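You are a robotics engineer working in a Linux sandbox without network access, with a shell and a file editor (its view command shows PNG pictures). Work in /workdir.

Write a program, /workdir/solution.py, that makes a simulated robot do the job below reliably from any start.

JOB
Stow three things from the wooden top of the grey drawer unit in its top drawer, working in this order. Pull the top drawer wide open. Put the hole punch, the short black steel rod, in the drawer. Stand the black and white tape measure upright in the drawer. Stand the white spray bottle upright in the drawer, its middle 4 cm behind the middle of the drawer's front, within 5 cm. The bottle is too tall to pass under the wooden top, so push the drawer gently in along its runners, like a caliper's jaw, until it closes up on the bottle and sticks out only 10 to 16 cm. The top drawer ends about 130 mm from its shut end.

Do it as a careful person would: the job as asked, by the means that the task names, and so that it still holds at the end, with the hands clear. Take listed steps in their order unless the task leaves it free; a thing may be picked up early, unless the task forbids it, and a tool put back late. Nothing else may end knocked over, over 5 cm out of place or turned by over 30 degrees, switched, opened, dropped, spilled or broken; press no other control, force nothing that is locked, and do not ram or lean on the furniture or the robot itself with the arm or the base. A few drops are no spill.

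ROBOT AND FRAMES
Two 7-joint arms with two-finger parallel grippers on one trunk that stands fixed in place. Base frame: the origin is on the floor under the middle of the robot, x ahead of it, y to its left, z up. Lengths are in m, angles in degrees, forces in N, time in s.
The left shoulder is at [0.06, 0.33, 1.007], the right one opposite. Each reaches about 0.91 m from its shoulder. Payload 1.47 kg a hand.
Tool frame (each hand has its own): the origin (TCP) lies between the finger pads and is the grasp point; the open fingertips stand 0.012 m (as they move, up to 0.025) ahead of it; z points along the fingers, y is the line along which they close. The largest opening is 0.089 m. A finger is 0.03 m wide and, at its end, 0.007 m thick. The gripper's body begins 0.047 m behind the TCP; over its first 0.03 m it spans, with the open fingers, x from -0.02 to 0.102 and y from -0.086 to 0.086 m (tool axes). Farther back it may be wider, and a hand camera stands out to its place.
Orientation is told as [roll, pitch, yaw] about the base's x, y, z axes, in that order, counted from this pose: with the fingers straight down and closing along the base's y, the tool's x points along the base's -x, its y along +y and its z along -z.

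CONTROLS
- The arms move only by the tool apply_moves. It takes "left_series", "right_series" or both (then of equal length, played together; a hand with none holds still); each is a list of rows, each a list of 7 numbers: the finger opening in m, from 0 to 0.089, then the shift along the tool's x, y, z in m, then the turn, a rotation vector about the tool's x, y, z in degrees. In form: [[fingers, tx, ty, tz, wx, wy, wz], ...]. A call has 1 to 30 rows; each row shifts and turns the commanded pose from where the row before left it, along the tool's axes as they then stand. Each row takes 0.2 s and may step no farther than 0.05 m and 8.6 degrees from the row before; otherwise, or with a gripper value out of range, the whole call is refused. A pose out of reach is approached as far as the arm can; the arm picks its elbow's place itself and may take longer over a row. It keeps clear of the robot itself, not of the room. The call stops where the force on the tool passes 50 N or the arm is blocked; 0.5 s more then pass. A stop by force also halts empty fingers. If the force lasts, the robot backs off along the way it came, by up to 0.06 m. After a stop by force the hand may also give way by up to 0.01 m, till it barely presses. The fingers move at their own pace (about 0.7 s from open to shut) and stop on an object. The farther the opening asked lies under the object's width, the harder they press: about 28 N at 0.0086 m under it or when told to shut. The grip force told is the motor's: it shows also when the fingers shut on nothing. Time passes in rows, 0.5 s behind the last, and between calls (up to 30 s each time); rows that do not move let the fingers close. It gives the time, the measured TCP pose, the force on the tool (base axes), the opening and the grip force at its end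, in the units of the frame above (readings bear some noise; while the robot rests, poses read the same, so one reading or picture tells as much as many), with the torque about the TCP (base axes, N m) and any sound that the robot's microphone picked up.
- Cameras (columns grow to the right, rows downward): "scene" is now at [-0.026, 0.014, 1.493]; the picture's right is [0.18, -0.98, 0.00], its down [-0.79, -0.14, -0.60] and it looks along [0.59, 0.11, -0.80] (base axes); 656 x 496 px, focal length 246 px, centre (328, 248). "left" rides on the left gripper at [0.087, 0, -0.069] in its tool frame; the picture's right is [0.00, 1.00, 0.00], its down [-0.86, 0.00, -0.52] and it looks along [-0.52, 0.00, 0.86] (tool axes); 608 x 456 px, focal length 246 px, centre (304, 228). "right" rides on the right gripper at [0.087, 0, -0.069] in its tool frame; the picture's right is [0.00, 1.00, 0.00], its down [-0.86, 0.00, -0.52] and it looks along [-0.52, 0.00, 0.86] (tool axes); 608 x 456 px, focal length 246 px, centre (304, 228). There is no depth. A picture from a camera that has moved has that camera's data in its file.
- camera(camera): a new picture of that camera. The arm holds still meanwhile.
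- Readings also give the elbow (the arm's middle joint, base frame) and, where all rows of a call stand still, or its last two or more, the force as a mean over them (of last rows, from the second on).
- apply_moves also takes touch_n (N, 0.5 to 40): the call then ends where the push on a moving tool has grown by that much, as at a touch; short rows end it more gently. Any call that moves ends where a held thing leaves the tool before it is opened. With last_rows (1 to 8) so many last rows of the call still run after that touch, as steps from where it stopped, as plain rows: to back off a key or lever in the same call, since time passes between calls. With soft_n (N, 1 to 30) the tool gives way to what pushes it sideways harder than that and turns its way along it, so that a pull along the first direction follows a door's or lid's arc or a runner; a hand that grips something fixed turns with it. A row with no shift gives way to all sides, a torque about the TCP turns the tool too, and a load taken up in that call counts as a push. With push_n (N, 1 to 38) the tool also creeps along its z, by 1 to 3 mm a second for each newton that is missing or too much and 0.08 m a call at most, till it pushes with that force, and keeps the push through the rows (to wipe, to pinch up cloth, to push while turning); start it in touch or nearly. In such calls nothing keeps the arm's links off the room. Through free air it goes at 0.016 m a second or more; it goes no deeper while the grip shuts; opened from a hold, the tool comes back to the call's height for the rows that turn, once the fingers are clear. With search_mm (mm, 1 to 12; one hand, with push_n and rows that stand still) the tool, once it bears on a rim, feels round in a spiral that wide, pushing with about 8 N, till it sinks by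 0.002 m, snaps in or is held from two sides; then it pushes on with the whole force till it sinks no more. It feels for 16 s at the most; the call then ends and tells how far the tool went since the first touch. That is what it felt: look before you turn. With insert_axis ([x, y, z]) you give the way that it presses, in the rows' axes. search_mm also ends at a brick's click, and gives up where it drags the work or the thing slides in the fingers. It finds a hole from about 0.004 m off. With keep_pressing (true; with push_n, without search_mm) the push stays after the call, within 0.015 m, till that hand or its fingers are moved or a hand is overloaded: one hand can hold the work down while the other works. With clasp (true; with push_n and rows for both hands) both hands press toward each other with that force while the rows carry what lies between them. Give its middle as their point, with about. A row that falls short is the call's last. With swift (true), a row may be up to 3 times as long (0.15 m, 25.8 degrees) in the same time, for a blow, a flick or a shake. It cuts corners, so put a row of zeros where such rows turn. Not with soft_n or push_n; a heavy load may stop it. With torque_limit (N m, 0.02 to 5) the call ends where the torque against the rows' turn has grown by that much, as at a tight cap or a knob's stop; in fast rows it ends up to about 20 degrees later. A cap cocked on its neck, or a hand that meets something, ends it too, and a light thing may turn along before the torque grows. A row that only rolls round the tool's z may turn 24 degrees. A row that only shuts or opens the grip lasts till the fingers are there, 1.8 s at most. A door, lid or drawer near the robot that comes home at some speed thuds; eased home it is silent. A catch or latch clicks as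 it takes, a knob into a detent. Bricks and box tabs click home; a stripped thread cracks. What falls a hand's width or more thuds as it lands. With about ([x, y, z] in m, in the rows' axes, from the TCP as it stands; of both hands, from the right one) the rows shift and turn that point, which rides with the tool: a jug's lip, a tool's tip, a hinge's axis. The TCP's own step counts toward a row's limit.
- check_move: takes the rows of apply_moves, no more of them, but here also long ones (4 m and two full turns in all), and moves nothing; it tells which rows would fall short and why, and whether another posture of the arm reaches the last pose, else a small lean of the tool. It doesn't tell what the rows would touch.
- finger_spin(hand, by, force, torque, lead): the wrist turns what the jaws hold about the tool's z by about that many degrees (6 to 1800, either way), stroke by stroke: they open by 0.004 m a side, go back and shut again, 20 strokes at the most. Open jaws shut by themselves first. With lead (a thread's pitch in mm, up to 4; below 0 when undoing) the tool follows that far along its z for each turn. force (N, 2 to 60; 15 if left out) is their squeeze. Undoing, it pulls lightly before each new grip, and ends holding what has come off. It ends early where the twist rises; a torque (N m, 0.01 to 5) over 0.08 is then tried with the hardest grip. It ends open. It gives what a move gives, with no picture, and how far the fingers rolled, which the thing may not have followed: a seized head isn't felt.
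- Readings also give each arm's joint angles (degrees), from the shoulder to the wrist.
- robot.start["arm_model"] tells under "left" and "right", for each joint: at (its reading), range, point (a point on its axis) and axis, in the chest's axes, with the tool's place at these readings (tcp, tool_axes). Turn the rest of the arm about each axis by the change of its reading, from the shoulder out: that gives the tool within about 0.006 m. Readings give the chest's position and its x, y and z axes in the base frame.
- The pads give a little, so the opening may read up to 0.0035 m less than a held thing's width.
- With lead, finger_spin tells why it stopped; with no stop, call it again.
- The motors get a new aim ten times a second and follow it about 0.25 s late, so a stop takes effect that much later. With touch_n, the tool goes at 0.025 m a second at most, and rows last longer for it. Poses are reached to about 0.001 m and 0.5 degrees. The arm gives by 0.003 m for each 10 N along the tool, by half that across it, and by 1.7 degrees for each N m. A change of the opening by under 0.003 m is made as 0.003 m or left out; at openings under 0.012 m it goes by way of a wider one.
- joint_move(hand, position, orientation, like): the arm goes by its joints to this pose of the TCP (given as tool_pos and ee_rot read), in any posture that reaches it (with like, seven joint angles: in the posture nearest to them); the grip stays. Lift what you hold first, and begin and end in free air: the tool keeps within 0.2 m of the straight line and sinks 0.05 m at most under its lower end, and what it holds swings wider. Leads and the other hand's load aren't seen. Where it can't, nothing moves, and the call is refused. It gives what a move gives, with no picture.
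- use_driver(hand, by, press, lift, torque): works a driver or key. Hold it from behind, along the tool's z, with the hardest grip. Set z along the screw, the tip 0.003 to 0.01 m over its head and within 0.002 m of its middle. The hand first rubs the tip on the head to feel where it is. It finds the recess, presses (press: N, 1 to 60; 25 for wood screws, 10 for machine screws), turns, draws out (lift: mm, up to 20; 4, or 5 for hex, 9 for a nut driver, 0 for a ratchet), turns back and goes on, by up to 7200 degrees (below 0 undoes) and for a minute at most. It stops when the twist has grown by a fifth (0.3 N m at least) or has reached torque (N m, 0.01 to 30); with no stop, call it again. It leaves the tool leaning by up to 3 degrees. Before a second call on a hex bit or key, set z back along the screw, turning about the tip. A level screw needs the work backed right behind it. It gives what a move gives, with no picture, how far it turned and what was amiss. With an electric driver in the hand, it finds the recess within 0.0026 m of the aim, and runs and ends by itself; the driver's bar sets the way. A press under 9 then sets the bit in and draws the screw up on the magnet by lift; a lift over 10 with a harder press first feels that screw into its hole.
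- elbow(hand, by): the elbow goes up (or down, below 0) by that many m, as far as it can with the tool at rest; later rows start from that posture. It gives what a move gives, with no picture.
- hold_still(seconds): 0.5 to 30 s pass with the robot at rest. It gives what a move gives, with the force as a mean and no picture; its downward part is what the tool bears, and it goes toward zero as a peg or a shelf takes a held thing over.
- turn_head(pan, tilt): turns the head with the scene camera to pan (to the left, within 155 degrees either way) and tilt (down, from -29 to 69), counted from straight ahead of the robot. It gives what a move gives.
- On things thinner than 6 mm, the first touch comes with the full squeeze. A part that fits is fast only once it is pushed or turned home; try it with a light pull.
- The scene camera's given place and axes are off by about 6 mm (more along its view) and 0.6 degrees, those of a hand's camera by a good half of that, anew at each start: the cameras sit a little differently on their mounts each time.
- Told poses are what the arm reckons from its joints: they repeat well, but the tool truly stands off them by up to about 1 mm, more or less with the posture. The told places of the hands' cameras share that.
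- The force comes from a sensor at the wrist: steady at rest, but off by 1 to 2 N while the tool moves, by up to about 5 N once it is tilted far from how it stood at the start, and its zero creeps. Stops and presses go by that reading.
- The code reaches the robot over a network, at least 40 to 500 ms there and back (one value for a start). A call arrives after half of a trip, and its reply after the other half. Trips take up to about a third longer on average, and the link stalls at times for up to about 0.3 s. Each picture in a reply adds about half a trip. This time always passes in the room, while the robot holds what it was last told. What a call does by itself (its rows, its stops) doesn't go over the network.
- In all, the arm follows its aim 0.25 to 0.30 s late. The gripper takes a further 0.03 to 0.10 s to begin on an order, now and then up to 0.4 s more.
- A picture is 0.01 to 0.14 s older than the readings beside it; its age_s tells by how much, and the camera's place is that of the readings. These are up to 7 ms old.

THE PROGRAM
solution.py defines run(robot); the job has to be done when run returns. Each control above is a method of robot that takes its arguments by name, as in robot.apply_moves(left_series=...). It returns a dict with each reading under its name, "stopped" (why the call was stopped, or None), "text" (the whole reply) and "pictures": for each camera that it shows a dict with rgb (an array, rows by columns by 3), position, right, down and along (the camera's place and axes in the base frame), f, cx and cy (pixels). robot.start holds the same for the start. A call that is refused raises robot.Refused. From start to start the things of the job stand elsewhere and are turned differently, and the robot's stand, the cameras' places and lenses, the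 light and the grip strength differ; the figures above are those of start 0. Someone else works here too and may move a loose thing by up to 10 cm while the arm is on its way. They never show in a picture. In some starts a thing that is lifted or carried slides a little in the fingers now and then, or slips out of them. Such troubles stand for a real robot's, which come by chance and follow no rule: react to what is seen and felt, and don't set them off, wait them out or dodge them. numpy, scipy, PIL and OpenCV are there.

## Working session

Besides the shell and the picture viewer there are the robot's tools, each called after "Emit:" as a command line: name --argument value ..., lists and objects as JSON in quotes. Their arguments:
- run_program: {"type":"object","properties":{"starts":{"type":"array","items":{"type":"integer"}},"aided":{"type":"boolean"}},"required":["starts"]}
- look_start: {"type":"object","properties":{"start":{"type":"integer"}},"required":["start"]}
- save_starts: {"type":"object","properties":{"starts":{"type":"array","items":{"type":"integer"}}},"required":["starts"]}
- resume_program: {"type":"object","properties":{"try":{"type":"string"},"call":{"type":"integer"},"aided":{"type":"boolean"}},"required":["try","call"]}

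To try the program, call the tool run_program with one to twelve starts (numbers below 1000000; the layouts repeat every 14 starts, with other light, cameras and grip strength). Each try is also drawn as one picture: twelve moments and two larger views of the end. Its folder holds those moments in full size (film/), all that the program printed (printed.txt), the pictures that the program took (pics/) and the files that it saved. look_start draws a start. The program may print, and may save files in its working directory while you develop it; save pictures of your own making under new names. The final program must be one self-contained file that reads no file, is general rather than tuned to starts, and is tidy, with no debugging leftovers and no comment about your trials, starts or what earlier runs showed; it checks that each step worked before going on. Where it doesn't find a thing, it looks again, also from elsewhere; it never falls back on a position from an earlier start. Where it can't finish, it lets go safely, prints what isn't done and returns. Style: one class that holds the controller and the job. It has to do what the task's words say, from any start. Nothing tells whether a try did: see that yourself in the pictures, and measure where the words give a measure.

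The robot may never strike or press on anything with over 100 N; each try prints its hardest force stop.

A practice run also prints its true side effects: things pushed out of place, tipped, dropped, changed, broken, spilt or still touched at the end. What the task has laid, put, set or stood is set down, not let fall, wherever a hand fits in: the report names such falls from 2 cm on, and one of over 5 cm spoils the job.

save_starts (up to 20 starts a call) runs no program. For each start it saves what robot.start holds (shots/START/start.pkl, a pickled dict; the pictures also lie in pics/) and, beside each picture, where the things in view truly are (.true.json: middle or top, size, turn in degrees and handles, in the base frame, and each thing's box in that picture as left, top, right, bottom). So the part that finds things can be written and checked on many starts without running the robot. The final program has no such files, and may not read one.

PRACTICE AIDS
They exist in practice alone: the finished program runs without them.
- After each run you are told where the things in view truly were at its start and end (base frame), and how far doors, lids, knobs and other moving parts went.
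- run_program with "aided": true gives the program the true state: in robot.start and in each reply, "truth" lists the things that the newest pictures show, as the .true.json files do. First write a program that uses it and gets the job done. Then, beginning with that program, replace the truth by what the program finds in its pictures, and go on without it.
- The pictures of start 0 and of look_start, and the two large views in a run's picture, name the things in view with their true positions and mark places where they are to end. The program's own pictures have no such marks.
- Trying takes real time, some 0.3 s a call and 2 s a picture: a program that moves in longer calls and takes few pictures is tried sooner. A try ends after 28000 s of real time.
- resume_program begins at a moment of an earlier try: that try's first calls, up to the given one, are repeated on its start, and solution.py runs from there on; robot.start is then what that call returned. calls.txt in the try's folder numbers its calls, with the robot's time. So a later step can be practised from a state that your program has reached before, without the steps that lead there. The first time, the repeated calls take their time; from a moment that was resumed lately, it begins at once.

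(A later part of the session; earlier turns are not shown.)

```bash
cd /workdir; sed -n 420,800p dev/stow.py
```

```text
                  + np.maximum(roll - 75, 0) / 20)
        return wrist, elbow, twist, np.where((span > 0.643) | (span < 0.2), np.inf, strain)

    def inner_face(self):
        return FRONT_FACE + FRONT_THICKNESS - self.opening

    def obstacles(self, hand, ignore):
        """Boxes to keep off; the first two are the faces that things stand on."""
        face, inner = FRONT_FACE - self.opening, self.inner_face()
        top = block((0, -TOP_HALF_WIDTH, -TOP_THICKNESS), (TOP_DEPTH, TOP_HALF_WIDTH, 0))
        floor = block((inner, -0.27, -0.17), (0.1, 0.27, FLOOR_LEVEL))
        sides = [block((inner, y - 0.012, -0.17), (0.1, y + 0.012, WALL_TOP + 0.005))
                 for y in (-INNER_HALF_WIDTH - 0.01, INNER_HALF_WIDTH + 0.01)]
        body = block((FRONT_FACE, -0.29, -TOP_HEIGHT), (TOP_DEPTH, 0.29, -TOP_THICKNESS))
        shelves = block((0.12, -2, -TOP_HEIGHT), (1, -0.37, 1.5))
        walls = [block((x, y, -TOP_HEIGHT), (1, 2, 1.5)) for x, y in ((TOP_DEPTH, -2), (-2, SIDE_WALL))]
        other_hand = block((-0.07, -0.07, -0.32), (0.11, 0.07, 0.02), self.tool("left" if hand == "right" else "right"))
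        boxes = [top, floor, *sides, body, shelves, *walls, other_hand]
        if "front" not in ignore:
            boxes += [block((face, -0.3, -0.175), (inner, 0.3, FRONT_TOP)),
                      block((face - 0.028, -0.05, HANDLE_LEVEL - 0.02), (face, 0.05, HANDLE_LEVEL + 0.02))]
        if "back" not in ignore:
            boxes.append(block((WORK_DEPTH, -TOP_HALF_WIDTH, 0), (TOP_DEPTH, TOP_HALF_WIDTH, 0.065)))
        for name, pose in self.places.items():
            if name not in ignore:
                boxes += [block(low, high, pose, 0.003) for low, high in THINGS[name]["boxes"]]
        return boxes

    def clearance(self, hand, poses, width, ignore=(), load=None):
        """Least gaps of arm, hand and load to the standing faces and to all else; the arm's twist and strain."""
        balls = self.hand_balls(width)
        if load:
            name, in_hand = load
            cover = np.array(THINGS[name]["balls"])
            balls = np.vstack([balls, np.column_stack([carry_points(in_hand, cover[:, :3]), cover[:, 3]])])
        wrist, elbow, twist, strain = self.posture(hand, poses)
        shares = np.linspace(0, 1, 6)
        forearm = wrist[..., None, :] + shares[:, None] * (elbow - wrist)[..., None, :]
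        points = np.float32(np.concatenate([carry_points(poses, balls[:, :3]), forearm], axis=-2))
        radii = np.concatenate([balls[:, 3], 0.055 + 0.035 * shares])
        gaps = []
        for pose, half in self.obstacles(hand, ignore):
            beyond = np.abs((points - np.float32(pose[:3, 3])) @ np.float32(pose[:3, :3])) - np.float32(half)
            x, y, z = np.moveaxis(np.maximum(beyond, 0), -1, 0)
            gaps.append((np.sqrt(x * x + y * y + z * z) - radii).min(axis=-1))
        return np.min(gaps[:2], axis=0), np.min(gaps[2:], axis=0), twist, strain

    def pose_cost(self, hand, poses, width, ignore=(), load=None):
        ground, other, _, strain = self.clearance(hand, np.array(poses), width, ignore, load)
        tightness = np.maximum(0.03 - other, 0) / 0.012 + np.maximum(0.008 - other, 0) / 0.001
        return np.where((ground < -0.003) | (other < 0.001), np.inf, strain + tightness)

    # ---- Pictures ----

    def project(self, view, points):
        """Pixels and depths of points."""
        seen = carry_points(view["lens"] @ self.unit, points)
        return seen[..., :2] / np.maximum(seen[..., 2:], 0.02) + view["offset"], seen[..., 2]

    def outline(self, view, points):
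        """The outline of a convex body in sixteenths of a pixel, or None if it is behind the camera."""
        pixels, depths = self.project(view, points)
        ahead = depths > 0.02
        return cv2.convexHull(np.int32(16 * pixels[ahead]))[:, 0] if ahead.sum() > 2 else None

    def stencil(self, view, bodies, grow=0):
        """The pixels that show these convex bodies."""
        mask = np.zeros(view["tones"].shape[1:], np.uint8)
        for points in bodies:
            outline = self.outline(view, points)
            if outline is not None:
                cv2.fillConvexPoly(mask, outline, 1, shift=4)
        return cv2.dilate(mask, square(grow)) > 0

    def arm_pieces(self, hand, whole):
        """The convex pieces of the jaws and, if whole, of the rest of the arm."""
        tool, half, tip = self.tool(hand), self.width(hand) / 2 - 0.003, self.fingertip(self.width(hand)) + 0.003
        pad = [(half, tip), (half + 0.014, tip), (half + 0.027, tip - 0.04), (half, tip - 0.04)]
        links = [(half, tip - 0.035), (half + 0.034, tip - 0.035), (half + 0.045, -0.055), (0.004, -0.055)]
        pieces = [np.array([(x, side * y, z) for x in (-0.02, 0.02) for y, z in piece])
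                  for piece in (pad, links) for side in (-1, 1)]
        pieces.append(lattice((-0.03, 0.036), (-0.1, 0.1), (-0.08, -0.047)))
        if not whole:
            return [carry_points(tool, piece) for piece in pieces]
        pieces += [rings((-0.06, 0.045, 0.062), (-0.29, 0.05, 0.05)),
                   lattice((0.03, 0.115), (-0.026, 0.026), (-0.11, -0.055))]
        joints = [tool[:3, 3] - HAND_LENGTH * tool[:3, 2], self.posture(hand, tool)[0],
                  self.from_base(self.state[f"{hand}_elbow"]), self.shoulder(hand)]
        ball = 0.075 * direction(lattice(*[(-1, 0, 1)] * 3))
        return ([carry_points(tool, piece) for piece in pieces]
                + [np.vstack([one + ball, other + ball]) for one, other in zip(joints, joints[1:])])

    def make_view(self, camera, picture):
        """A picture as the tones of its pixels (red, blue, brightness), its projection and what the arms hide."""
        axes = np.array([picture[key] for key in ("right", "down", "along")])
        optics = np.array([[picture["f"], 0, picture["cx"] - 0.5], [0, picture["f"], picture["cy"] - 0.5], [0, 0, 1]])
        lens = np.vstack([optics @ np.column_stack([axes, -axes @ picture["position"]]), (0, 0, 0, 1)])
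        red, green, blue = np.moveaxis(np.log(cv2.GaussianBlur(np.float32(picture["rgb"]), (0, 0), 0.6) + 8), -1, 0)
        view = {"camera": camera, "lens": lens, "offset": np.zeros(2), "f": picture["f"],
                "eye": self.from_base(picture["position"]),
                "tones": np.array([red - green, blue - green, np.maximum(red, green)])}
        view["hidden"] = self.stencil(view, [piece for hand in HANDS if hand == camera or not self.parked(hand)
                                             for piece in self.arm_pieces(hand, hand != camera)])
        return view

    def photo(self, camera):
        return self.make_view(camera, self.call("camera", camera=camera)["pictures"][camera])

    def backdrops(self, view):
        """The pixels that show the top, and those that show the drawer's inside."""
        top, (x, y, _) = self.stencil(view, [TOP_POINTS]), view["eye"]
        levels = [WALL_TOP, FLOOR_LEVEL] if x > self.inner_face() and abs(y) < INNER_HALF_WIDTH else [WALL_TOP]
        inside = lattice(np.linspace(self.inner_face(), 0.1, 16), np.linspace(-1, 1, 16) * INNER_HALF_WIDTH, levels)
        return top, self.stencil(view, [inside]) & ~top

    def sort_colours(self, view):
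        """Share each pixel among wood, white, black and orange, going by the wood's own tone, and find streaks."""
        (red, blue, light), (top, drawer) = view["tones"], self.backdrops(view)
        wooden = top & ~view["hidden"] & (red - blue > 0.36) & (red > 0.05) & (red < 0.42)
        floor = drawer & ~view["hidden"]
        if wooden.sum() > 500:
            self.wood_tones[view["camera"]] = np.median(red[wooden]), np.median(blue[wooden])
        wood_red, wood_blue = self.wood_tones[view["camera"]]
        dark = np.where(drawer, np.median(light[floor]) - 0.05 if floor.any() else 0,
                        np.median(light[wooden] if wooden.sum() > 500 else light)) - light
        grey = ramp(wood_red - red + blue - wood_blue, 0.15, 0.35)
        black = np.maximum(grey * ramp(dark, 0.3, 0.7), ramp(dark, 0.6, 1.0))
        orange = ramp(red - wood_red, 0.12, 0.3) * (1 - black)
        white = grey * (1 - black - orange)
        sizes = [0.011 * view["f"] / max(view["eye"][2] - level, 0.06) for level in (FLOOR_LEVEL, 0)]
        filled = [cv2.morphologyEx(light, cv2.MORPH_CLOSE, square(size)) for size in sizes]
        streak = ramp(np.where(drawer, *filled) - light, 0.15, 0.5) * np.minimum(0.5 + black + 2 * white, 1)
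        shown, lighter = np.float32(~view["hidden"]), 0
        for size, pixels in zip(sizes, (drawer, top)):
            total, count = (cv2.GaussianBlur(part * shown * pixels, (0, 0), size / 2) for part in (light, 1))
            lighter += pixels * (light - total / (count + 1e-6))
        view["colours"] = np.float32([1 - white - black - orange, white, black, orange, streak, lighter]) * shown

    def prepare(self, view):
        """Work out what each pixel counts for each paint.

        Views from afar are shifted to fit the top; the shifts are found while no arm hides it."""
        camera = view["camera"]
        self.sort_colours(view)
        if all(map(self.parked, HANDS)):
            moves = [lambda offset, size, axis=axis: offset + 2 * size * axis for axis in np.eye(2)]
            _, self.offsets[camera] = climb(lambda offset: self.top_fit({**view, "offset": offset}),
                                            np.zeros(2), moves, 2)
        if camera not in HANDS or self.parked(camera):
            view["offset"] = self.offsets[camera]
        top, view["drawer"] = self.backdrops(view)
        view["gains"] = np.zeros((len(PAINTS), *top.shape), np.float32)
        for backdrop, pixels in (("room", ~top & ~view["drawer"]), ("top", top), ("drawer", view["drawer"])):
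            for paint, weights in EVIDENCE[backdrop].items():
                view["gains"][paint] += np.tensordot(np.float32(weights), view["colours"], 1) * pixels
        return view

    def look(self, camera):
        return self.prepare(self.photo(camera))

    # ---- Finding the unit ----

    def top_pixels(self, view):
        return self.stencil(view, [TOP_POINTS]) & ~view["hidden"]

    def top_fit(self, view):
        """How much more of the top's outline is filled with wood than with anything else."""
        return (view["colours"][0][self.top_pixels(view)] - 0.5).sum()

    def fit_unit(self, views, seeds):
        """Move the unit's frame from the seed with the warmest colour to where the views show the top.

        Tells whether the top's outline is then wood for the most part."""
        def warmth(unit):
            self.unit = unit
            tones = np.hstack([view["tones"][:2, self.top_pixels(view)] for view in views])
            return np.minimum(tones[0] - tones[1], 0.7).sum() / (tones.shape[1] + 3000)

        def score(unit):
            self.unit = unit
            return sum(self.top_fit(view) for view in views)

        moves = [lambda unit, size, axis=axis: shift(*0.02 * size * np.array(axis)) @ unit
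                 for axis in ((1, 0, 0), (0, 1, 0), (0, 0, 1), (1, 0, -1), (2, 0, -1))]
        moves.append(lambda unit, size: unit @ turn("z", 3 * size))
        self.unit = max(seeds, key=warmth)
        for rounds in (1, 4):
            for view in views:
                self.sort_colours(view)
            best, self.unit = climb(score, self.unit, moves, rounds)
        area = sum(self.top_pixels(view).sum() for view in views)
        return best > 0.15 * area > 0 and abs(self.unit[2, 3] - TOP_HEIGHT) < 0.15

    def find_unit(self):
        """Find the top roughly, turning the head if need be, and then finely from the parked hands."""
        seeds = [shift(x, y, TOP_HEIGHT) for x, y in lattice(np.arange(0.35, 0.9, 0.1), np.arange(-0.4, 0.45, 0.1))]
        pans = [0, 35, -35]
        while not self.fit_unit([self.photo(camera) for camera in CAMERAS], seeds):
            if not pans:
                raise RuntimeError("the drawer unit is nowhere to be seen")
            self.call("turn_head", pan=pans.pop(0), tilt=50)
        self.park()
        if not self.fit_unit([self.photo(camera) for camera in CAMERAS], [self.unit]):
            raise RuntimeError("the drawer unit's top is not where it was first seen")
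        if abs(self.unit[1, 0]) < np.sin(np.radians(2)):
            self.unit = shift(*self.unit[:3, 3])

    # ---- Finding the things ----

    @staticmethod
    def level_under(pose):
        """Height of the face under a thing: the top's or the drawer floor's."""
        return 0.0 if pose[2, 3] > FLOOR_LEVEL / 2 and pose[0, 3] > -0.03 else FLOOR_LEVEL

    def in_drawer(self, pose):
        return self.level_under(pose) == FLOOR_LEVEL

    @staticmethod
    def mark(name, pose):
        """Where a thing's most telling part is."""
        return carry_points(pose, np.array([THINGS[name]["mark"][1]]))[0]

    def gains(self, view, name, pose):
        """Draw a thing at a pose; returns what each pixel in the drawing's box counts for it, in cm2."""
        margin, parts = ([(paint, carry_points(pose, points)) for paint, points in THINGS[name][key]]
                         for key in ("margin", "parts"))
        parts.sort(key=lambda part: -norm(part[1].mean(axis=0) - view["eye"]))
        drawn = [(paint, self.outline(view, points)) for paint, points in margin + parts]
        drawn = [(paint, outline) for paint, outline in drawn if outline is not None]
        if not drawn:
            return np.zeros(1)
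        corners = np.vstack([outline for _, outline in drawn]) // 16
        (left, top), (right, bottom) = np.maximum([corners.min(axis=0), corners.max(axis=0) + 2], 0)
        gains = view["gains"][:, top:bottom, left:right]
        if not gains.size:
            return np.zeros(1)
        paints = np.zeros(gains.shape[1:], np.uint8)
        for paint, outline in drawn:
            cv2.fillConvexPoly(paints, np.int32(outline - (16 * left, 16 * top)), paint, shift=4)
        if name != BOTTLE and self.in_drawer(pose):
            paints *= view["drawer"][top:bottom, left:right]
        distance = norm((pose[:3, 3] if name == BOTTLE else self.mark(name, pose)) - view["eye"])
        return np.take_along_axis(gains, paints[None], 0) * (100 * distance / view["f"]) ** 2

    def support(self, views, name, pose):
        """How well the views bear a pose out. One that speaks against it counts half: the thing may be covered."""
        x, y, _ = carry_points(pose, THINGS[name]["parts"][0][1]).T
        if self.in_drawer(pose):
            fits = (x.min() > self.inner_face() - 0.008 and np.abs(y).max() < INNER_HALF_WIDTH + 0.004
                    and x.mean() < (0 if name == TAPE else 0.03))
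        else:
            fits = x.mean() < WORK_DEPTH and abs(y.mean()) < TOP_HALF_WIDTH
        if not fits:
            return -np.inf
        sums = np.array([self.gains(view, name, pose).sum() for view in views])
        return np.maximum(sums, 0.5 * sums).sum()

    def agreement(self, views, name, pose):
        """The share by which the pixels that speak for a pose outweigh those against it."""
        gains = np.concatenate([self.gains(view, name, pose).ravel() for view in views])
        return gains.sum() / (np.abs(gains).sum() + 1)

    def hints(self, views, name, rest, level):
        """Votes and rough poses, resting thus on a face, at which the views agree on a thing's most telling paint."""
        (paint, _, radius), mark, cell = THINGS[name]["mark"], self.mark(name, rest), 0.004
        xs, side = ((self.inner_face() - cell, 0.07), INNER_HALF_WIDTH) if level else ((0, WORK_DEPTH), TOP_HALF_WIDTH)
        grid = np.stack(np.meshgrid(np.arange(*xs, cell), np.arange(-side, side, cell), [level]), -1)[:, :, 0]
        votes = np.zeros(grid.shape[:2], np.float32)
        for view in views:
            pixels, depths = self.project(view, grid + (0, 0, mark[2]))
            gains = view["gains"][paint].clip(0, 1) * (view["drawer"] if level and name != BOTTLE else 1)
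            plan = (depths > 0.05) * cv2.remap(gains, np.float32(pixels), None, cv2.INTER_LINEAR)
            votes += cv2.morphologyEx(plan, cv2.MORPH_CLOSE, square(radius / cell))
        votes = np.subtract(*(cv2.GaussianBlur(votes ** 2, (0, 0), size * radius / cell) for size in (1, 2)))
        peaks = (votes == cv2.dilate(votes, square(4))) & (votes > 0.03)
        return [(vote, shift(*spot - mark * (1, 1, 0)) @ rest) for vote, spot in zip(votes[peaks], grid[peaks])]

    def guesses(self, views, name):
        """The best of some poses round the best hints, both for a thing that stands and for one that has fallen."""
        found, rests, score = [], THINGS[name]["rests"], functools.partial(self.support, views, name)
        for group, count in ((rests[:1], 3), (rests[1:], 8)):
            hints = [hint for rest in group for level in (0.0, FLOOR_LEVEL)
                     for hint in self.hints(views, name, rest, level)]
            for _, pose in sorted(hints, key=first)[-count:]:
                found += sorted((shift(x, y) @ self.spun(name, pose, yaw) for yaw in YAWS[::2]
                                 for x, y in 0.013 * lattice((-1, 0, 1), (-1, 0, 1))), key=score)[-2:]
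        return sorted(found, key=score)[-6:]

    def spun(self, name, pose, degrees):
        centre = shift(*self.mark(name, pose))
        return centre @ turn("z", degrees) @ inv(centre) @ pose

    def leant(self, pose, degrees):
        """A fallen bottle's pose with more lean and its head over the same spot; one that stands stays so."""
        lean = lean_of(pose)
        if abs(lean) < 5:
            return pose
        leaning = pose @ inv(tipped(lean)) @ tipped(np.copysign(np.clip(abs(lean) + degrees, 12, 90), lean))
        return shift(*(self.mark(BOTTLE, pose) - self.mark(BOTTLE, leaning))[:2]) @ leaning

    def nudges(self, name):
        """Small moves of a thing on the face that it rests on."""
        moves = [lambda pose, size: self.spun(name, pose, 12 * size)]
        moves += [lambda pose, size, axis=axis: shift(*0.008 * size * axis) @ pose for axis in np.eye(3)[:2]]
        if name == BOTTLE:
            moves.append(lambda pose, size: self.leant(pose, 6 * size))
        return moves

    def search(self, views, name):
        """The score and the pose that the views bear out best anywhere on the top or in the drawer."""
        score, moves = functools.partial(self.support, views, name), self.nudges(name)
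        rough = sorted((climb(score, pose, moves, 1) for pose in self.guesses(views, name)), key=first)
        seeds = [pose for _, pose in rough[-2:]]
        seeds += [self.spun(name, pose, yaw) for pose in seeds[-1:] for yaw in (-25, 25, -90, 90, 180)]
        return max((climb(score, pose, moves, 3) for pose in seeds), key=first, default=(0, None))

    def refine(self, views, name, expected, moves, slack=0.03):
        """The score and the pose that the views bear out best near the expected one."""
        def score(pose):
            distance, angle = norm(self.mark(name, pose) - self.mark(name, expected)), apart(pose, expected)[1]
            support = self.support(views, name, pose)
            return support * np.exp(-(distance / slack) ** 2 - (angle / 30) ** 2) if support > 0 else support

        starts = [move(expected, size) for move in moves for size in (-1.5, -0.75, 0, 0.75, 1.5)]
        return max((climb(score, pose, moves, 3) for pose in sorted(starts, key=score)[-2:]), key=first)

    def without_others(self, view, name):
        """The view with the pixels of the other things left out."""
        bodies = [carry_points(pose, points) for other, pose in self.places.items() if other != name
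                  for _, points in THINGS[other]["parts"]]
        return {**view, "gains": view["gains"] * ~self.stencil(view, bodies, 2)}

    def locate(self, views, name):
        """Note where the views show a thing. A small one that was set down stays there unless seen elsewhere."""
        views = [self.without_others(view, name) for view in views]
        least, known = THINGS[name]["least score"][0], self.places.pop(name, None)
        fits = [self.search(views, name)]
        if known is not None:
            score, pose = self.refine(views, name, known, self.nudges(name))
            distance, angle = apart(pose, known)
            if name in self.set_down and name != BOTTLE and score < least:
                score, pose = least, known
            elif name in self.set_down and distance < 0.012 and angle < 15:
                pose = known
            fits.append((1.25 * score, pose))
        score, pose = max(fits, key=first)
        if name in self.studied and score > least and norm(self.mark(name, pose) - self.mark(name, known)) < 0.02:
            pose = known
        else:
            self.studied.discard(name)
        if score > least:
            self.places[name] = pose

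    def viewpoints(self):
        """Hands and tool poses from which a face of the tape measure is seen from close by, the best first."""
        middle, options = self.mark(TAPE, self.places[TAPE]), []
        tools = np.array([aim(middle, *angles) @ shift(z=-0.12) for angles in lattice(YAWS, (0, 15, 30), (0, 180))])
        sight = direction(carry_points(tools, np.array([CAMERA_PLACE]))[:, 0] - middle)
        cost = 8 * np.maximum(0.75 - np.abs(sight @ self.places[TAPE][:3, 1]), 0)
        if self.in_drawer(self.places[TAPE]):
            wall, top = (middle + sight * (level - FLOOR_LEVEL) / sight[:, 2:] for level in (WALL_TOP, 0))
            covered = [top[:, 0], self.inner_face() - wall[:, 0], np.abs(wall[:, 1]) - INNER_HALF_WIDTH]
            cost += 100 * np.maximum(np.max(covered, axis=0) + 0.03, 0)
        for hand in HANDS:
            options += [(total, hand, tool) for total, tool in zip(cost + self.pose_cost(hand, tools, OPEN), tools)]
        return [(hand, tool) for total, hand, tool in sorted(options, key=first)[:8] if np.isfinite(total)]

    def edge_share(self, view, points):
        """The share of a convex body's outline near which the picture steps from dark to light, going outward."""
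        outline = self.outline(view, points)
        if outline is None:
            return 0.0
        sides = np.roll(outline, -1, axis=0) - outline
        spots = (outline + sides * np.linspace(0.06, 0.94, 8)[:, None, None]) / 16
        outward = direction(sides[:, ::-1] * (1, -1))
        light = np.array([cv2.remap(view["tones"][2], np.float32(spots + step * outward), None, cv2.INTER_LINEAR,
                                    borderMode=cv2.BORDER_REPLICATE) for step in range(-4, 5)])
        steps = ramp((light[2:] - light[:-2]).max(axis=0), 0.05, 0.3)
        return np.average(steps.mean(axis=0), weights=norm(sides, axis=1) + 1)

    def which_way_up(self, views):
```

```bash
cd /workdir; sed -n 800,1120p dev/stow.py
```

```text
    def which_way_up(self, views):
        """The score and the pose that fit best, in colours and edges, for the tape measure resting where it is."""
        def merit(fit):
            score, pose = fit
            case, near = carry_points(pose, CASE + CASE_MIDDLE), int((views[0]["eye"] - pose[:3, 3]) @ pose[:3, 1] > 0)
            return score * (0.1 + self.edge_share(views[0], case) + self.edge_share(views[0], case[near::2]))

        known, score = self.places[TAPE], functools.partial(self.support, views, TAPE)
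        spot = shift(*self.mark(TAPE, known)[:2], self.level_under(known))
        seeds = [spot @ turn("z", yaw) @ rest for rest in (np.eye(4), ON_A_FACE[0], *ON_THE_RIM) for yaw in YAWS[::2]]
        return max((climb(score, pose, self.nudges(TAPE), 3) for pose in [known, *seeds]), key=merit)

    def study_tape(self):
        """Tell which way up the tape measure is, with a close look at the two corners that mark its base."""
        hand = next((hand for hand, tool in self.viewpoints() if self.travel(hand, tool)), None)
        if hand:
            score, self.places[TAPE] = self.which_way_up(self.close_views(hand, TAPE))
            if score > THINGS[TAPE]["least score"][1]:
                self.studied.add(TAPE)
            else:
                del self.places[TAPE]
            self.park()

    def survey(self):
        """Look for the things from afar and, for those that don't show, from over the drawer and the top."""
        def still_wanted():
            for name in wanted:
                self.locate(views, name)
            return [name for name in wanted if name not in self.places]

        self.park()
        views = [self.look(camera) for camera in CAMERAS]
        shut_in = [name for name in (PUNCH, TAPE) if self.stowed(name) and self.places[name][0, 3] > -0.03]
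        wanted = [name for name in reversed(THINGS) if name not in shut_in]
        wanted = still_wanted()
        for (hand, side), (x, tilt) in itertools.product(HANDS.items(), ((-0.2, 0), (-0.03, 15))):
            if wanted:
                self.park(but=hand)
                if self.travel(hand, aim((x, 0.1 * side, 0.32), -20 * side, tilt)):
                    views.append(self.look(hand))
                    wanted = still_wanted()
        self.park()
        if TAPE in self.places.keys() - self.studied and (self.in_drawer(self.places[TAPE]) or not self.upright(TAPE)):
            self.study_tape()

    def close_views(self, hand, name):
        """What the hand's camera shows of a thing; the bottle is too big for that camera alone."""
        cameras = [hand] + [camera for camera in CAMERAS if camera != hand and name == BOTTLE]
        return [self.without_others(self.look(camera), name) for camera in cameras]

    def inspect(self, hand, name):
        """Correct a thing's place from close by, or raise if it has gone from there."""
        views, known = self.close_views(hand, name), self.places[name]
        score, pose = self.refine(views, name, known, self.nudges(name))
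        if (score < THINGS[name]["least score"][1]
                or self.agreement(views, name, pose) < THINGS[name]["least agreement"][int(self.in_drawer(known))]
                or norm(self.mark(name, pose) - self.mark(name, known)) > 0.017):
            self.set_down.discard(name)
            self.studied.discard(name)
            raise RuntimeError(f"the {name} is not where it was seen before")
        self.places[name] = pose

    def hanging(self, hand):
        """The pose in which the bottle is seen to hang in the jaws."""
        tool = self.tool(hand)
        moves = [lambda pose, size, axis=axis: shift(*0.012 * size * axis) @ pose for axis in tool[:3, (0, 2)].T]
        moves.append(lambda pose, size: tool @ turn("y", 4 * size) @ inv(tool) @ pose)
        return self.refine(self.close_views(hand, BOTTLE), BOTTLE, tool @ self.held[1], moves, 0.08)[1]

    # ---- Planning ----

    @staticmethod
    def lines(begin, end, shares):
        """Points along some lines from begin to end, each by way of two more points."""
        one, two = (2 * begin + end) / 3, (begin + 2 * end) / 3
        vias = [(one + (0, y, z), two + (0, y, z)) for y in (0, -0.06, 0.06, -0.12, 0.12) for z in (0, 0.06, 0.14)]
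        corners = [np.array([x, point[1] + y, max(point[2], 0.03) + z]) for point in (begin, end)
                   for x in (-0.08, -0.2) for y in (0, -0.12, 0.12) for z in (0, 0.1)]
        corners += [point + (0, 0, z) for point in (begin, end) for z in (0.06, 0.14)]
        vias += [(via, (via + end) / 2) if norm(via - begin) < norm(via - end) else ((begin + via) / 2, via)
                 for via in corners]
        weights = np.maximum(1 - np.abs(3 * shares[:, None] - np.arange(4)), 0)
        return weights @ np.array([(begin, *pair, end) for pair in vias])

    def path_costs(self, hand, paths, width, ignore, load):
        """Costs of paths for their length, strain and tight spots. A load is to stay low and over the furniture."""
        ground, other, twist, strain = self.clearance(hand, paths, width, ignore, load)
        gap, strain = np.minimum(ground + 0.01, other), np.minimum(strain, 6)
        cost = (4 * norm(np.diff(paths[..., :3, 3], axis=-2), axis=-1).sum(axis=-1)
                + strain.mean(axis=-1) + strain.max(axis=-1) / 2
                + 150 * np.maximum(0.05 - (other if load else gap), 0).mean(axis=-1)
                + 4 * (np.abs(np.diff(twist, axis=-1)) > 180).sum(axis=-1))
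        if load:
            x, y = np.moveaxis((paths @ load[1])[..., :2, 3], -1, 0)
            outside = np.abs(y) - np.where(x > 0, TOP_HALF_WIDTH, INNER_HALF_WIDTH) + 0.05
            cost += 30 * (ground + np.maximum(outside + 0.05, 0)).mean(axis=-1)
            cost[outside.max(axis=-1) > np.maximum(outside[..., 0], 0) + 0.015] = np.inf
        cost[gap.min(axis=-1) < np.minimum(gap[..., [0, -1]].min(axis=-1) - 0.002, 0.012)] = np.inf
        return cost

    def routes(self, hand, start, goal, width, ignore=(), load=None):
        """The best clear path between two poses for each way round and each timing of the turn, the best first."""
        relative = Rotation.from_matrix(goal[:3, :3] @ start[:3, :3].T)
        spin = 2 * np.arctan2(*relative.as_quat(canonical=True)[2:])
        lean = (Rotation.from_rotvec([0, 0, -spin]) * relative).as_rotvec()
        shares, found = np.linspace(0, 1, 37), []
        lines = self.lines(start[:3, 3], goal[:3, 3], shares)
        timings = [timing[:, None] for timing in (shares, ramp(shares, 0, 2 / 3), ramp(shares, 1 / 3, 1))]
        for whole, timing in itertools.product((spin, spin - np.copysign(2 * np.pi, spin)), timings):
            turning = Rotation.from_rotvec(timing * [0, 0, whole]) * Rotation.from_rotvec(timing * lean)
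            paths = np.tile(np.eye(4), (*lines.shape[:2], 1, 1))
            paths[..., :3, :3], paths[..., :3, 3] = turning.as_matrix() @ start[:3, :3], lines
            costs = self.path_costs(hand, paths, width, ignore, load) + abs(whole) / 3
            found.append((costs.min(), list(paths[costs.argmin(), 4::4])))
        return [path for cost, path in sorted(found, key=first) if np.isfinite(cost)]

    def grasp_pose(self, name, grip):
        """The grip on the thing where it is, raised so that the fingertips clear what it rests on."""
        pose = self.places[name] @ grip["pose"]
        lowest = pose[2, 3] + self.fingertip(grip["width"]) * pose[2, 2] - 0.015 * abs(pose[2, 0])
        return shift(z=max(0.0, self.level_under(self.places[name]) + 0.0015 - lowest)) @ pose

    def load(self, name, grip):
        """A thing and its pose in the tool's frame, once the jaws have shut on it with this grip."""
        return name, inv(self.grasp_pose(name, grip)) @ self.places[name] @ turn("z", grip["skew"])

    @staticmethod
    def retreat(load, share=1.0):
        """The tool's shift away from a load that it has set down, or a share of it.

        It is back along the fingers, but level and longer from under the bottle's head, which they would hook."""
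        if load and load[0] == BOTTLE and inv(load[1])[2, 3] < UNDER_HEAD:
            return shift(*-0.09 * share * across(np.eye(3)[2], load[1][:3, 2]))
        return shift(z=-0.06 * share)

    def distrust(self, hand, name, pose):
        """Cost of a grasp for being like those that have missed the thing."""
        return sum(2 * max(1 - apart(pose, missed)[1] / 40, 0) for missed in self.misses[hand, name])

    def spots_in_drawer(self, name):
        """Poses at which a thing is stowed, and their costs. The middle lane is the bottle's."""
        if name == BOTTLE:
            spots = [shift(self.inner_face() + BOTTLE_SETBACK) @ turn("z", yaw) for yaw in (90, -90)]
        else:
            spots = [shift(x, y) @ turn("z", yaw) for x in (-0.11, -0.15, -0.19) for y in (-0.13, 0.13) for yaw in YAWS]
        return [(shift(z=FLOOR_LEVEL) @ pose, 0) for pose in spots]

    def way_stations(self, name):
        """Poses in the drawer's middle from which a thing is easy to take anew with another grip, and their costs.

        The tape measure lies there with its round side toward a side wall, so that a hand can come in aslant."""
        spots, cost = [], 6 if self.upright(name) else 1
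        if name == BOTTLE:
            spots = [shift(x) @ turn("z", yaw) for x in (-0.1, -0.15) for yaw in YAWS]
        elif name == TAPE:
            spots = [shift(x) @ turn("z", yaw) @ rest for x in (-0.11, -0.16) for yaw in (0, 180) for rest in ON_A_FACE]
        spots = [shift(z=FLOOR_LEVEL) @ pose for pose in spots]
        gaps = [apart(pose, self.places[name]) for pose in spots]
        return [(pose, cost) for pose, (distance, angle) in zip(spots, gaps) if distance > 0.08 or angle > 40]

    def spots_aside(self, name, wanted):
        """Poses at which a thing leaves the way to the wanted one free, and their costs."""
        if self.in_drawer(self.places[name]):
            spots = self.spots_in_drawer(name) + self.way_stations(name)
        else:
            spots = [(shift(x, y) @ turn("z", yaw), 0)
                     for x in (0.07, 0.14) for y in np.linspace(-0.22, 0.22, 7) for yaw in YAWS[::2]]
        side = self.mark(wanted, self.places[wanted])[1]
        return [(pose, cost + 40 * max(0.26 - abs(pose[1, 3] - side), 0)) for pose, cost in spots]

    def placings(self, hand, start, load, width, spots):
        """Ways to set a held thing down, the best first, each as a cost and four tool poses.

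        The poses lead from past the top's edge down into the drawer, low along it and to rest."""
        name, in_hand = load
        drop = self.level_under(start @ in_hand) - self.level_under(spots[0][0])
        ways = [(spot, spot, cost) for spot, cost in spots]
        if name == BOTTLE and drop:
            ways = [(shift(x - spot[0, 3]) @ spot, spot, extra) for spot, cost in spots if not cost
                    for x, extra in ((-0.07, 0), (-0.14, 2))] + [way for way in ways if way[2]]
        entry, rest, cost = map(np.array, zip(*ways))
        entry, rest = entry @ inv(in_hand), rest @ inv(in_hand)
        stages = [shift(z=LIFT + drop) @ entry, shift(z=LIFT) @ entry, shift(z=LIFT) @ rest, rest]
        leaving = [rest @ self.retreat(load, share) for share in (0.5, 1)]
        gap, (distance, angle) = min(OPEN, width + 0.018), apart(start, rest)
        cost = (cost + 5 * distance + angle / 150 + self.pose_cost(hand, stages, gap, (name,), load).max(axis=0)
                + self.pose_cost(hand, leaving, gap, (name,)).max(axis=0) / 3)
        return [(cost[k], [stage[k] for stage in stages]) for k in np.argsort(cost)[:6] if np.isfinite(cost[k])]

    def carry_way(self, hand, start, load, width, spots, lead=()):
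        """A path for a held thing that the arm can follow after lead, and the poses that end it; or None."""
        for _, stages in self.placings(hand, start, load, width, spots):
            for path in self.routes(hand, start, stages[0], width, (load[0], "back"), load)[:2]:
                if self.reachable(hand, [*lead, *path, *stages[1:], stages[-1] @ self.retreat(load)]):
                    return path, stages
        return None

    def plan_pick(self, name, spots):
        """A hand, a grip and the path to a pose short of it, such that the thing can go to one of the spots."""
        options, ignore = [], (name, "back") if self.places[name][0, 3] > WORK_DEPTH - 0.07 else (name,)
        for hand, grip in itertools.product(HANDS, THINGS[name]["grips"]):
            pose, load = self.grasp_pose(name, grip), self.load(name, grip)
            if abs(pose[2, 1]) > 0.2 or pose[2, 2] > 0.05:
                continue
            stages = [*(pose @ shift(z=z) for z in np.linspace(-0.1, 0, 6)), shift(z=LIFT) @ pose]
            cost = (grip["cost"] + self.distrust(hand, name, pose) + 10 * max(-0.2 - pose[0, 2], 0)
                    + self.pose_cost(hand, stages, grip["gap"], ignore).max())
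            if np.isfinite(cost):
                for placing, _ in self.placings(hand, pose, load, grip["width"], spots)[:1]:
                    options.append((cost + placing, hand, grip, stages, load))
        for _, hand, grip, (hover, *_, pose, lifted), load in sorted(options, key=first)[:16]:
            for path in self.routes(hand, self.tool(hand), hover, grip["gap"])[:3]:
                lead = path + [pose, lifted]
                if self.reachable(hand, lead):
                    if self.carry_way(hand, lifted, load, grip["width"], spots, lead):
                        return hand, grip, path
                    break
        return None

    def way_up(self, yaw, along, back, early):
        """Poses of the fallen bottle as it rises, while its base slides along after it.

        It also turns and moves back: late or, if early, before it has risen much."""
        lean, shares = lean_of(self.places[BOTTLE]), np.linspace(0, 1, 13)
        foot = self.places[BOTTLE] @ inv(tipped(lean))
        slide = -np.copysign(along, lean) * foot[:3, 1]
        timing = (np.maximum(1.5 * shares - 0.5, shares / 4), ramp(shares, 0, 0.4)) if early else (shares, shares ** 2)
        return np.array([shift(*slide * risen + (-back * turned, 0, LIFT * risen ** 4)) @ foot @ turn("z", yaw * turned)
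                         @ tipped(lean * (1 - risen)) for risen, turned in zip(*timing)])

    def plan_raising(self):
        """A hand, a grip on the fallen bottle's neck, the path to a pose short of it, and the choice of its way up."""
        choices = lattice(range(-120, 121, 30), (0, 0.06, 0.12, 0.18), (0, 0.04, 0.08), (0, 1))
        ways, options = np.array([self.way_up(*choice) for choice in choices]), []
        way_costs = np.abs(choices) @ (1 / 45, 5, 15, 2) + 25 * np.maximum(np.abs(ways[:, -1, 1, 3]) - 0.1, 0)
        side = np.copysign(90, -lean_of(self.places[BOTTLE]))
        leans = [(0, 90), (0, 75), (0, 60), (0, 103), (20, 90), (-20, 90)]
        for hand, (aside, tilt), roll in itertools.product(HANDS, leans, (0, 180)):
            grip = make_grip(aim((0.002, 0, 0.185), side + aside, tilt, roll) @ shift(z=-0.008), 0.033, 0.048,
                             abs(90 - tilt) / 30 + abs(aside) / 10)
            tools, load = ways @ grip["pose"], (BOTTLE, inv(grip["pose"]))
            rest = shift(z=-LIFT) @ tools[:, -1:]
            stages = np.concatenate([tools[:, :1] @ [shift(z=z) for z in (-0.1, -0.066, -0.033)], tools,
                                     rest @ [self.retreat(load, share) for share in (0.5, 1)]], axis=1)
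            ground, other, twist, _ = self.clearance(hand, tools, grip["gap"], (BOTTLE, PUNCH), load)
            gaps = np.minimum(ground, other)
            costs = (grip["cost"] + way_costs + self.distrust(hand, BOTTLE, tools[0, 0])
                     + self.pose_cost(hand, stages, grip["gap"], (BOTTLE, PUNCH, "back")).max(axis=1)
                     + self.pose_cost(hand, rest[:, 0], grip["gap"], (BOTTLE,), load))
            costs[(gaps.min(axis=1) < gaps[:, 0] - 0.004) | (np.abs(twist - 180).max(axis=1) > 150)] = np.inf
            options += [(costs[k], hand, grip, list(stages[k]), choices[k])
                        for k in np.argsort(costs)[:8] if np.isfinite(costs[k])]
        for _, hand, grip, stages, choice in sorted(options, key=first)[:24]:
            for path in self.routes(hand, self.tool(hand), stages[0], grip["gap"])[:2]:
                if self.reachable(hand, path + stages[1:]):
                    return hand, grip, path, choice
        return None

    # ---- The drawer ----

    def widest(self):
        """The opening at which the drawer's front is just short of the robot's stand."""
        return min(0.44, self.unit[0, 3] + FRONT_FACE - STAND_EDGE - 0.012)

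    def note_opening(self, opening):
        for name, pose in self.places.items():
            if self.in_drawer(pose):
                self.places[name] = shift(x=self.opening - opening) @ pose
        self.opening = opening

    def pull_handle(self, hand):
        """Feel for the drawer's front, pinch the cup pull from above and below and draw it out by a hand's width."""
        def at(x):
            return aim((FRONT_FACE - self.opening + x, 0, HANDLE_LEVEL), 0, 90, -90 * HANDS[hand])

        gap = self.jaws[hand] = 0.07
        if not self.travel(hand, at(-0.1)):
            raise RuntimeError("the handle is out of reach")
        self.move(hand, [at(-0.06)])
        if not self.feel(hand, at(0.005 + self.opening)):
            raise RuntimeError("the drawer's front is not where it was seen")
        error = self.tool(hand)[0, 3] + self.fingertip(gap) - at(0)[0, 3]
        if self.unit_touched:
            self.note_opening(self.opening - error)
        elif abs(error) < 0.02:
            self.unit = self.unit @ shift(x=error)
        else:
            raise RuntimeError("the fingers met something short of the drawer's front")
        self.move(hand, [at(-self.fingertip(0.035) - 0.002)])
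        if not 0.025 < self.set_jaws(hand, 0, soft_n=2) < 0.045:
            raise RuntimeError("the jaws missed the handle")
        self.unit, self.unit_touched = self.unit @ shift(z=self.tool(hand)[2, 3] - HANDLE_LEVEL), True
        for distance, stride in ((0.03, 0.004), (0.09 - self.opening, 0.012)):
            start = self.tool(hand)
            self.glide(hand, [shift(x=-distance) @ start], stride)
            self.note_opening(self.opening + start[0, 3] - self.tool(hand)[0, 3])
            if self.width(hand) < 0.025:
                raise RuntimeError("the handle slipped from the jaws")
        self.ajar = self.opening > 0.09
        self.set_jaws(hand, gap)
        self.move(hand, [shift(x=-0.035, z=0.004) @ self.tool(hand)])

    def take_front(self, end):
        """Pinch the upper edge of the drawer's front at a spot from which it can be slid to end; returns the hand."""
        def at(y, roll, lift=0.0):
            return aim((self.inner_face() - FRONT_THICKNESS / 2, y, FRONT_TOP - 0.008 + lift), 90, 0, roll)

        gap, begin, options = 0.066, self.opening, []
        for hand, y, roll in itertools.product(HANDS, (-0.18, -0.14, -0.08, 0.08, 0.14, 0.18), (0, 180)):
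            stages, cost = [at(y, roll, 0.08)], 2 * self.parked(hand)
            for opening in (end, begin):
                self.note_opening(opening)
                stages.insert(1, at(y, roll))
                cost += self.pose_cost(hand, [at(y, roll, 0.08), at(y, roll)], gap, ("front",)).max()
            if np.isfinite(cost):
                options.append((cost, hand, stages))
        for _, hand, stages in sorted(options, key=first)[:8]:
            self.park(but=hand)
            for path in self.routes(hand, self.tool(hand), stages[0], gap)[:3]:
                if self.reachable(hand, path + stages[1:]):
                    self.jaws[hand] = gap
```

```bash
cd /workdir; sed -n 1120,1420p dev/stow.py
```

```text
                    self.jaws[hand] = gap
                    self.move(hand, path)
                    self.move(hand, [shift(z=0.045) @ stages[1]])
                    if self.feel(hand, stages[1], 4):
                        raise RuntimeError("the fingers landed on the drawer's front")
                    self.set_jaws(hand, 0.026)
                    self.follow_front(hand)
                    return hand
        raise RuntimeError("the drawer's front is out of reach")

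    def follow_front(self, hand):
        """Take the drawer's opening from the hand that holds its front."""
        if abs(self.width(hand) - 0.03) > 0.003:
            raise RuntimeError("the jaws don't hold the drawer's front")
        self.note_opening(FRONT_FACE + FRONT_THICKNESS / 2 - self.tool(hand)[0, 3])

    def slide_drawer(self, end, stride, newtons):
        """Slide the drawer to this opening; the last stretch is slow and ends at a touch."""
        hand = self.take_front(end)
        near = end + np.clip(self.opening - end, -0.03, 0.03)
        self.glide(hand, [shift(x=self.opening - near) @ self.tool(hand)], stride)
        self.follow_front(hand)
        self.glide(hand, [shift(x=self.opening - end) @ self.tool(hand)], 0.003, touch_n=newtons)
        self.follow_front(hand)
        self.set_jaws(hand, 0.055)
        self.move(hand, [shift(z=0.08) @ self.tool(hand)])

    def open_drawer(self):
        if not self.ajar:
            self.pull_handle("left" if self.unit[1, 3] > 0.03 else "right")
        if self.ajar:
            self.slide_drawer(self.widest(), 0.012, 12)

    def closed_up(self):
        """The opening at which the top's edge meets the bottle's shoulder."""
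        return self.opening + carry_points(self.places[BOTTLE], rings((0.115, 0.045, 0.024)))[:, 0].max()

    def close_drawer(self):
        self.slide_drawer(self.closed_up(), 0.006, 9)

    # ---- Handling the things ----

    def take_hold(self, hand, name, grip, path):
        """Follow path, come in along the fingers, looking on the way, and shut the jaws on a thing."""
        self.misses[hand, name].append(self.grasp_pose(name, grip))
        self.jaws[hand] = grip["gap"]
        self.move(hand, path)
        for back in (0.1, 0.05):
            self.inspect(hand, name)
            pose = self.grasp_pose(name, grip)
            self.move(hand, [pose @ shift(z=-back), pose @ shift(z=-0.05)])
        if name == PUNCH:
            self.feel(hand, shift(z=-0.008) @ pose)
            if abs(self.tool(hand)[2, 3] - pose[2, 3]) > 0.007:
                raise RuntimeError("the fingers met something beside the punch")
            self.move(hand, [shift(z=0.0015) @ self.tool(hand)])
        elif self.feel(hand, pose):
            raise RuntimeError(f"the fingers met the {name}")
        self.inspect(hand, name)
        self.tare = self.weight(hand)
        self.set_down.discard(name)
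        self.studied.discard(name)
        if abs(self.set_jaws(hand, 0) - grip["width"]) > 0.008:
            raise RuntimeError(f"the jaws missed the {name}")
        self.held = self.load(name, grip)
        self.misses[hand, name].pop()

    def dragging(self, hand):
        """Tells whether the bottle's weight is off the hand that holds it."""
        return self.held[0] == BOTTLE and self.weight(hand) - self.tare < 4

    def lower(self, hand, level):
        """Bring the held thing straight down till it meets the face at this level.

        A bottle that has sunk in the jaws and trails is first lifted, so that it hangs straight."""
        if self.dragging(hand):
            self.move(hand, [shift(z=0.02) @ self.tool(hand)], stride=0.008)
        name, in_hand = self.held
        cover = np.array(THINGS[name]["balls"])
        height = (carry_points(self.tool(hand) @ in_hand, cover[:, :3])[:, 2] - cover[:, 3]).min() - level
        rest = shift(z=-height) @ self.tool(hand)
        if height > 0.06 and not self.dragging(hand):
            self.move(hand, [shift(z=0.055) @ rest], stride=0.02)
        met = self.feel(hand, shift(z=-0.015) @ rest, 2.5)
        early = self.tool(hand)[2, 3] - rest[2, 3]
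        if self.width(hand) < 0.005:
            raise RuntimeError(f"the {name} slipped from the jaws")
        if not met or early > 0.05:
            raise RuntimeError(f"the {name} did not come to stand where it should")
        self.held = name, inv(self.tool(hand)) @ shift(z=-early) @ self.tool(hand) @ in_hand

    def release(self, hand):
        """Open the jaws a little and back away from what is between them; at a snag, ease off and open them wide."""
        retreat = self.retreat(self.held)
        if self.held:
            name, in_hand = self.held
            pose = self.tool(hand) @ in_hand
            rest = max(THINGS[name]["rests"], key=lambda rest: rest[2, :3] @ pose[2, :3])
            self.places[name], self.held = shift(z=self.level_under(pose) + rest[2, 3] - pose[2, 3]) @ pose, None
        self.set_jaws(hand, min(OPEN, self.width(hand) + 0.018))
        for _ in range(3):
            back = self.tool(hand) @ retreat
            if not self.glide(hand, [back, shift(z=0.04) @ back], 0.005, touch_n=3):
                return
            self.feel(hand, shift(z=-0.015) @ self.tool(hand))
            self.set_jaws(hand, OPEN)
        raise RuntimeError(f"the {hand} hand does not come free")

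    def transfer(self, name, spots):
        """Take a thing to one of the spots; False if no hand gets at it."""
        plan = self.plan_pick(name, spots)
        if not plan:
            return False
        (hand, grip, path), level = plan, self.level_under(spots[0][0])
        self.take_hold(hand, name, grip, path)
        del self.places[name]
        self.move(hand, [shift(z=LIFT) @ self.tool(hand)], stride=0.008)
        if name == BOTTLE and (self.tool(hand) @ self.held[1] - self.hanging(hand))[2, 3] > 0.015:
            raise RuntimeError(f"the {name} slid in the jaws")
        way = self.carry_way(hand, self.tool(hand), self.held, self.width(hand), spots)
        if not way:
            raise RuntimeError(f"there is no clear way for the {name}")
        path, (_, low, over, _) = way
        self.move(hand, path, stride=0.025, swing=6)
        self.lower(hand, level)
        if apart(low, over)[0] > 0.01:
            raised = shift(z=0.02) @ self.tool(hand)
            self.move(hand, [raised, shift(*(over - low)[:3, 3]) @ raised], stride=0.015)
            self.lower(hand, level)
        self.release(hand)
        self.set_down.add(name)
        return True

    def raise_bottle(self):
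        """Take the fallen bottle by its neck and stand it up near where its base is; False if no hand gets at it."""
        plan = self.plan_raising()
        if not plan:
            return False
        (hand, grip, path, choice), level = plan, self.level_under(self.places[BOTTLE])
        self.take_hold(hand, BOTTLE, grip, path)
        way = self.way_up(*choice) @ grip["pose"]
        del self.places[BOTTLE]
        self.move(hand, list(shift(*(self.tool(hand) - way[0])[:3, 3]) @ way[1:]), stride=0.01, swing=3)
        pose = self.hanging(hand)
        self.held = BOTTLE, inv(self.tool(hand)) @ pose
        swing = np.degrees(np.cross(pose[:3, 2], (0, 0, 1)) @ self.tool(hand)[:3, 1])
        self.move(hand, [self.tool(hand) @ turn("y", swing)], swing=2)
        self.lower(hand, level)
        self.release(hand)
        return True

    def crest(self, name):
        """The middle of the upper side of a thing in the drawer; of the fallen bottle, that of its belly."""
        if name == BOTTLE:
            return carry_points(self.places[name], np.array([BELLY]))[0] + (0, 0, 0.029)
        x, y, z = self.mark(name, self.places[name])
        return x, y, 2 * z - FLOOR_LEVEL

    def toward_room(self, name):
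        """The shift that takes a thing in the drawer most clear of the drawer's edges and of the other things."""
        def crowding(step):
            points = carry_points(step @ self.places[name], np.array(THINGS[name]["balls"])[:, :3])
            x, y, _ = points.T
            gaps = [-x, x - self.inner_face(), INNER_HALF_WIDTH - np.abs(y)]
            gaps += [norm(points[:, None] - other, axis=-1).min(axis=-1) - 0.04 for other in others]
            return np.exp(-np.array(gaps) / 0.04).sum()

        others = [carry_points(pose, np.array(THINGS[other]["balls"])[:, :3])
                  for other, pose in self.places.items() if other not in (name, PUNCH)]
        return min((shift(*0.07 * turn("z", yaw)[:3, 0]) for yaw in YAWS), key=crowding)

    def drag(self, name):
        """Press shut fingers on a thing that is hemmed in in the drawer and draw it clear; False if none get there."""
        if not self.in_drawer(self.places[name]) or name == BOTTLE and self.upright(name):
            return False
        crest, step, options = self.crest(name), self.toward_room(name), []
        for hand, heading, tilt, roll in itertools.product(HANDS, YAWS, (15, 30, 45, 60), (0, 180)):
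            corner = shift(np.copysign(0.015, roll - 90), 0, -self.fingertip(0))
            pose = aim(crest, heading, tilt, roll) @ corner
            over = shift(z=0.012) @ pose
            stages = [*(over @ shift(z=-back) for back in (0.1, 0.05, 0)), pose, step @ pose]
            options.append((tilt / 30 + self.pose_cost(hand, stages, 0, (name,)).max(), hand, stages))
        for cost, hand, (hover, _, over, pose, _) in sorted(options, key=first)[:8]:
            if np.isfinite(cost) and self.travel(hand, hover):
                self.set_jaws(hand, 0)
                self.move(hand, [over], stride=0.015)
                if self.feel(hand, shift(z=-0.012) @ pose, 6):
                    pressed = shift(z=-0.004) @ self.tool(hand)
                    self.glide(hand, [pressed, step @ pressed], 0.005)
                self.move(hand, [shift(z=0.012) @ self.tool(hand), step @ hover], stride=0.015)
                del self.places[name]
                self.studied.discard(name)
                return True
        return False

    def make_way(self, name, plan):
        """Move aside a thing without which there would be a plan for the named one; False if there is none."""
        for other in [other for other in self.places if other != name]:
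            pose = self.places.pop(other)
            in_the_way = plan() is not None
            self.places[other] = pose
            if in_the_way and self.transfer(other, self.spots_aside(other, name)):
                return True
        return False

    def stand_up(self):
        """Raise the fallen bottle, or make room for that."""
        if not (self.raise_bottle() or self.make_way(BOTTLE, self.plan_raising) or self.drag(BOTTLE)):
            raise RuntimeError(f"no hand gets at the fallen {BOTTLE}")

    def bring(self, name, spots):
        """Take a thing to one of the spots, or move aside what keeps it from there; False if neither can be done."""
        return self.transfer(name, spots) or self.make_way(name, lambda: self.plan_pick(name, spots))

    def stow(self, name):
        """Bring a thing to its place in the drawer, or a step nearer to that."""
        if name not in self.places:
            raise RuntimeError(f"the {name} is nowhere to be seen")
        spots = self.spots_in_drawer(name)
        if self.in_place(name):
            self.transfer(name, spots)
            self.set_down.add(name)
        elif not (name in self.set_down and self.bring(name, spots)
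                  or self.bring(name, spots + self.way_stations(name)) or self.drag(name)):
            self.studied.discard(name)
            raise RuntimeError(f"no hand gets at the {name}")

    # ---- The job ----

    def upright(self, name):
        return self.places[name][2, 2] > 0.985

    def in_place(self, name):
        """Tells whether a thing is where the job wants it. While there are tries left, the bottle has less leeway."""
        if name not in self.places or not self.in_drawer(self.places[name]):
            return False
        if name != BOTTLE:
            return name == PUNCH or self.upright(name)
        off = norm(self.places[name][:2, 3] - (self.inner_face() + BOTTLE_SETBACK, 0))
        leeway = 0.035 if self.tries[f"stow the {name}"] < TRIES else 0.047
        return self.upright(name) and off < leeway and self.closed_up() < 0.11 + leeway

    def stowed(self, name):
        return name in self.set_down and self.in_place(name)

    def steps_left(self):
        """What is still to do, in order, as words and action."""
        steps = {f"stow the {name}": functools.partial(self.stow, name) for name in THINGS if not self.stowed(name)}
        if BOTTLE in self.places and not self.upright(BOTTLE):
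            steps = {f"raise the fallen {BOTTLE}": self.stand_up, **steps}
        narrow = not self.ajar or self.opening < self.widest() - 0.03
        if narrow and any(self.tries[words] < TRIES for words in steps):
            steps = {"pull the drawer wide open": self.open_drawer, **steps}
        if not self.stowed(BOTTLE) or self.opening > self.closed_up() + 0.008:
            steps["push the drawer up to the bottle"] = self.close_drawer
        return steps

    def next_step(self):
        """The first step that has tries left and what it needs, or None."""
        for words, action in self.steps_left().items():
            if self.tries[words] < TRIES and (action != self.close_drawer or self.stowed(BOTTLE)):
                self.tries[words] += 1
                return action
            if action == self.open_drawer:
                break
        return None

    def let_go(self):
        """Set down what is held, and free the hands."""
        for hand in HANDS:
            if not self.parked(hand):
                if self.held and self.width(hand) > 0.005:
                    self.attempt(lambda: self.lower(hand, self.level_under(self.tool(hand) @ self.held[1])))
                self.attempt(lambda: self.release(hand))

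    @staticmethod
    def attempt(action, times=1):
        """Tells whether an action went through in so many attempts."""
        for _ in range(times):
            try:
                action()
                return True
            except RuntimeError as trouble:
                print(f"Trouble: {trouble}.")
        return False

    def work(self):
        if self.attempt(self.find_unit, 2):
            while self.attempt(self.survey, 3) and (step := self.next_step()):
                if not self.attempt(step):
                    self.let_go()
        left = self.steps_left()
        print(f"Not done: {'; '.join(left)}." if left else "The job is done.")


def run(robot):
    Stower(robot).work()
```

Emit:
resume_program --try "048_start148" --call 162 --aided true

```text
start 148: the program ran to its end; ended at 490 s after 107 calls; force stops 0; side effects: none; picture: runs/049_start148/film.png
truly, at the start (base frame, m): top drawer middle [0.775, -0.1, 0.779], slid to 0.0 (shut 0.0, open 0.475); hole punch middle [0.648, -0.103, 0.901], turned 180.0 degrees; tape measure middle [0.68, -0.246, 0.928], turned 107.0 degrees; spray bottle middle [0.737, -0.039, 1.03], turned 97.0 degrees
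truly, at the end (base frame, m): top drawer middle [0.65, -0.1, 0.779], slid to 0.125 (shut 0.0, open 0.475); spray bottle middle [0.513, -0.109, 0.895], turned 91.0 degrees; spray bottle trigger middle [0.513, -0.145, 0.986], turned to -0.0 degrees (shut 0.0, open 20.0)
truly, parts that move: top drawer slides from 0 (shut) to 475 (open) mm: 0 at the start, 0 to 395.3 on the way, 125 at the end; spray bottle trigger turns from 0 (shut) to 20 (open) degrees: -0 at the start, -0 to -0 on the way, -0 at the end; second drawer slides from 0 (shut) to 475 (open) mm: 0 at the start, 0 to 0 on the way, 0 at the end; third drawer slides from 0 (shut) to 475 (open) mm: 0 at the start, 0 to 0 on the way, 0 at the end
The job is done.
```

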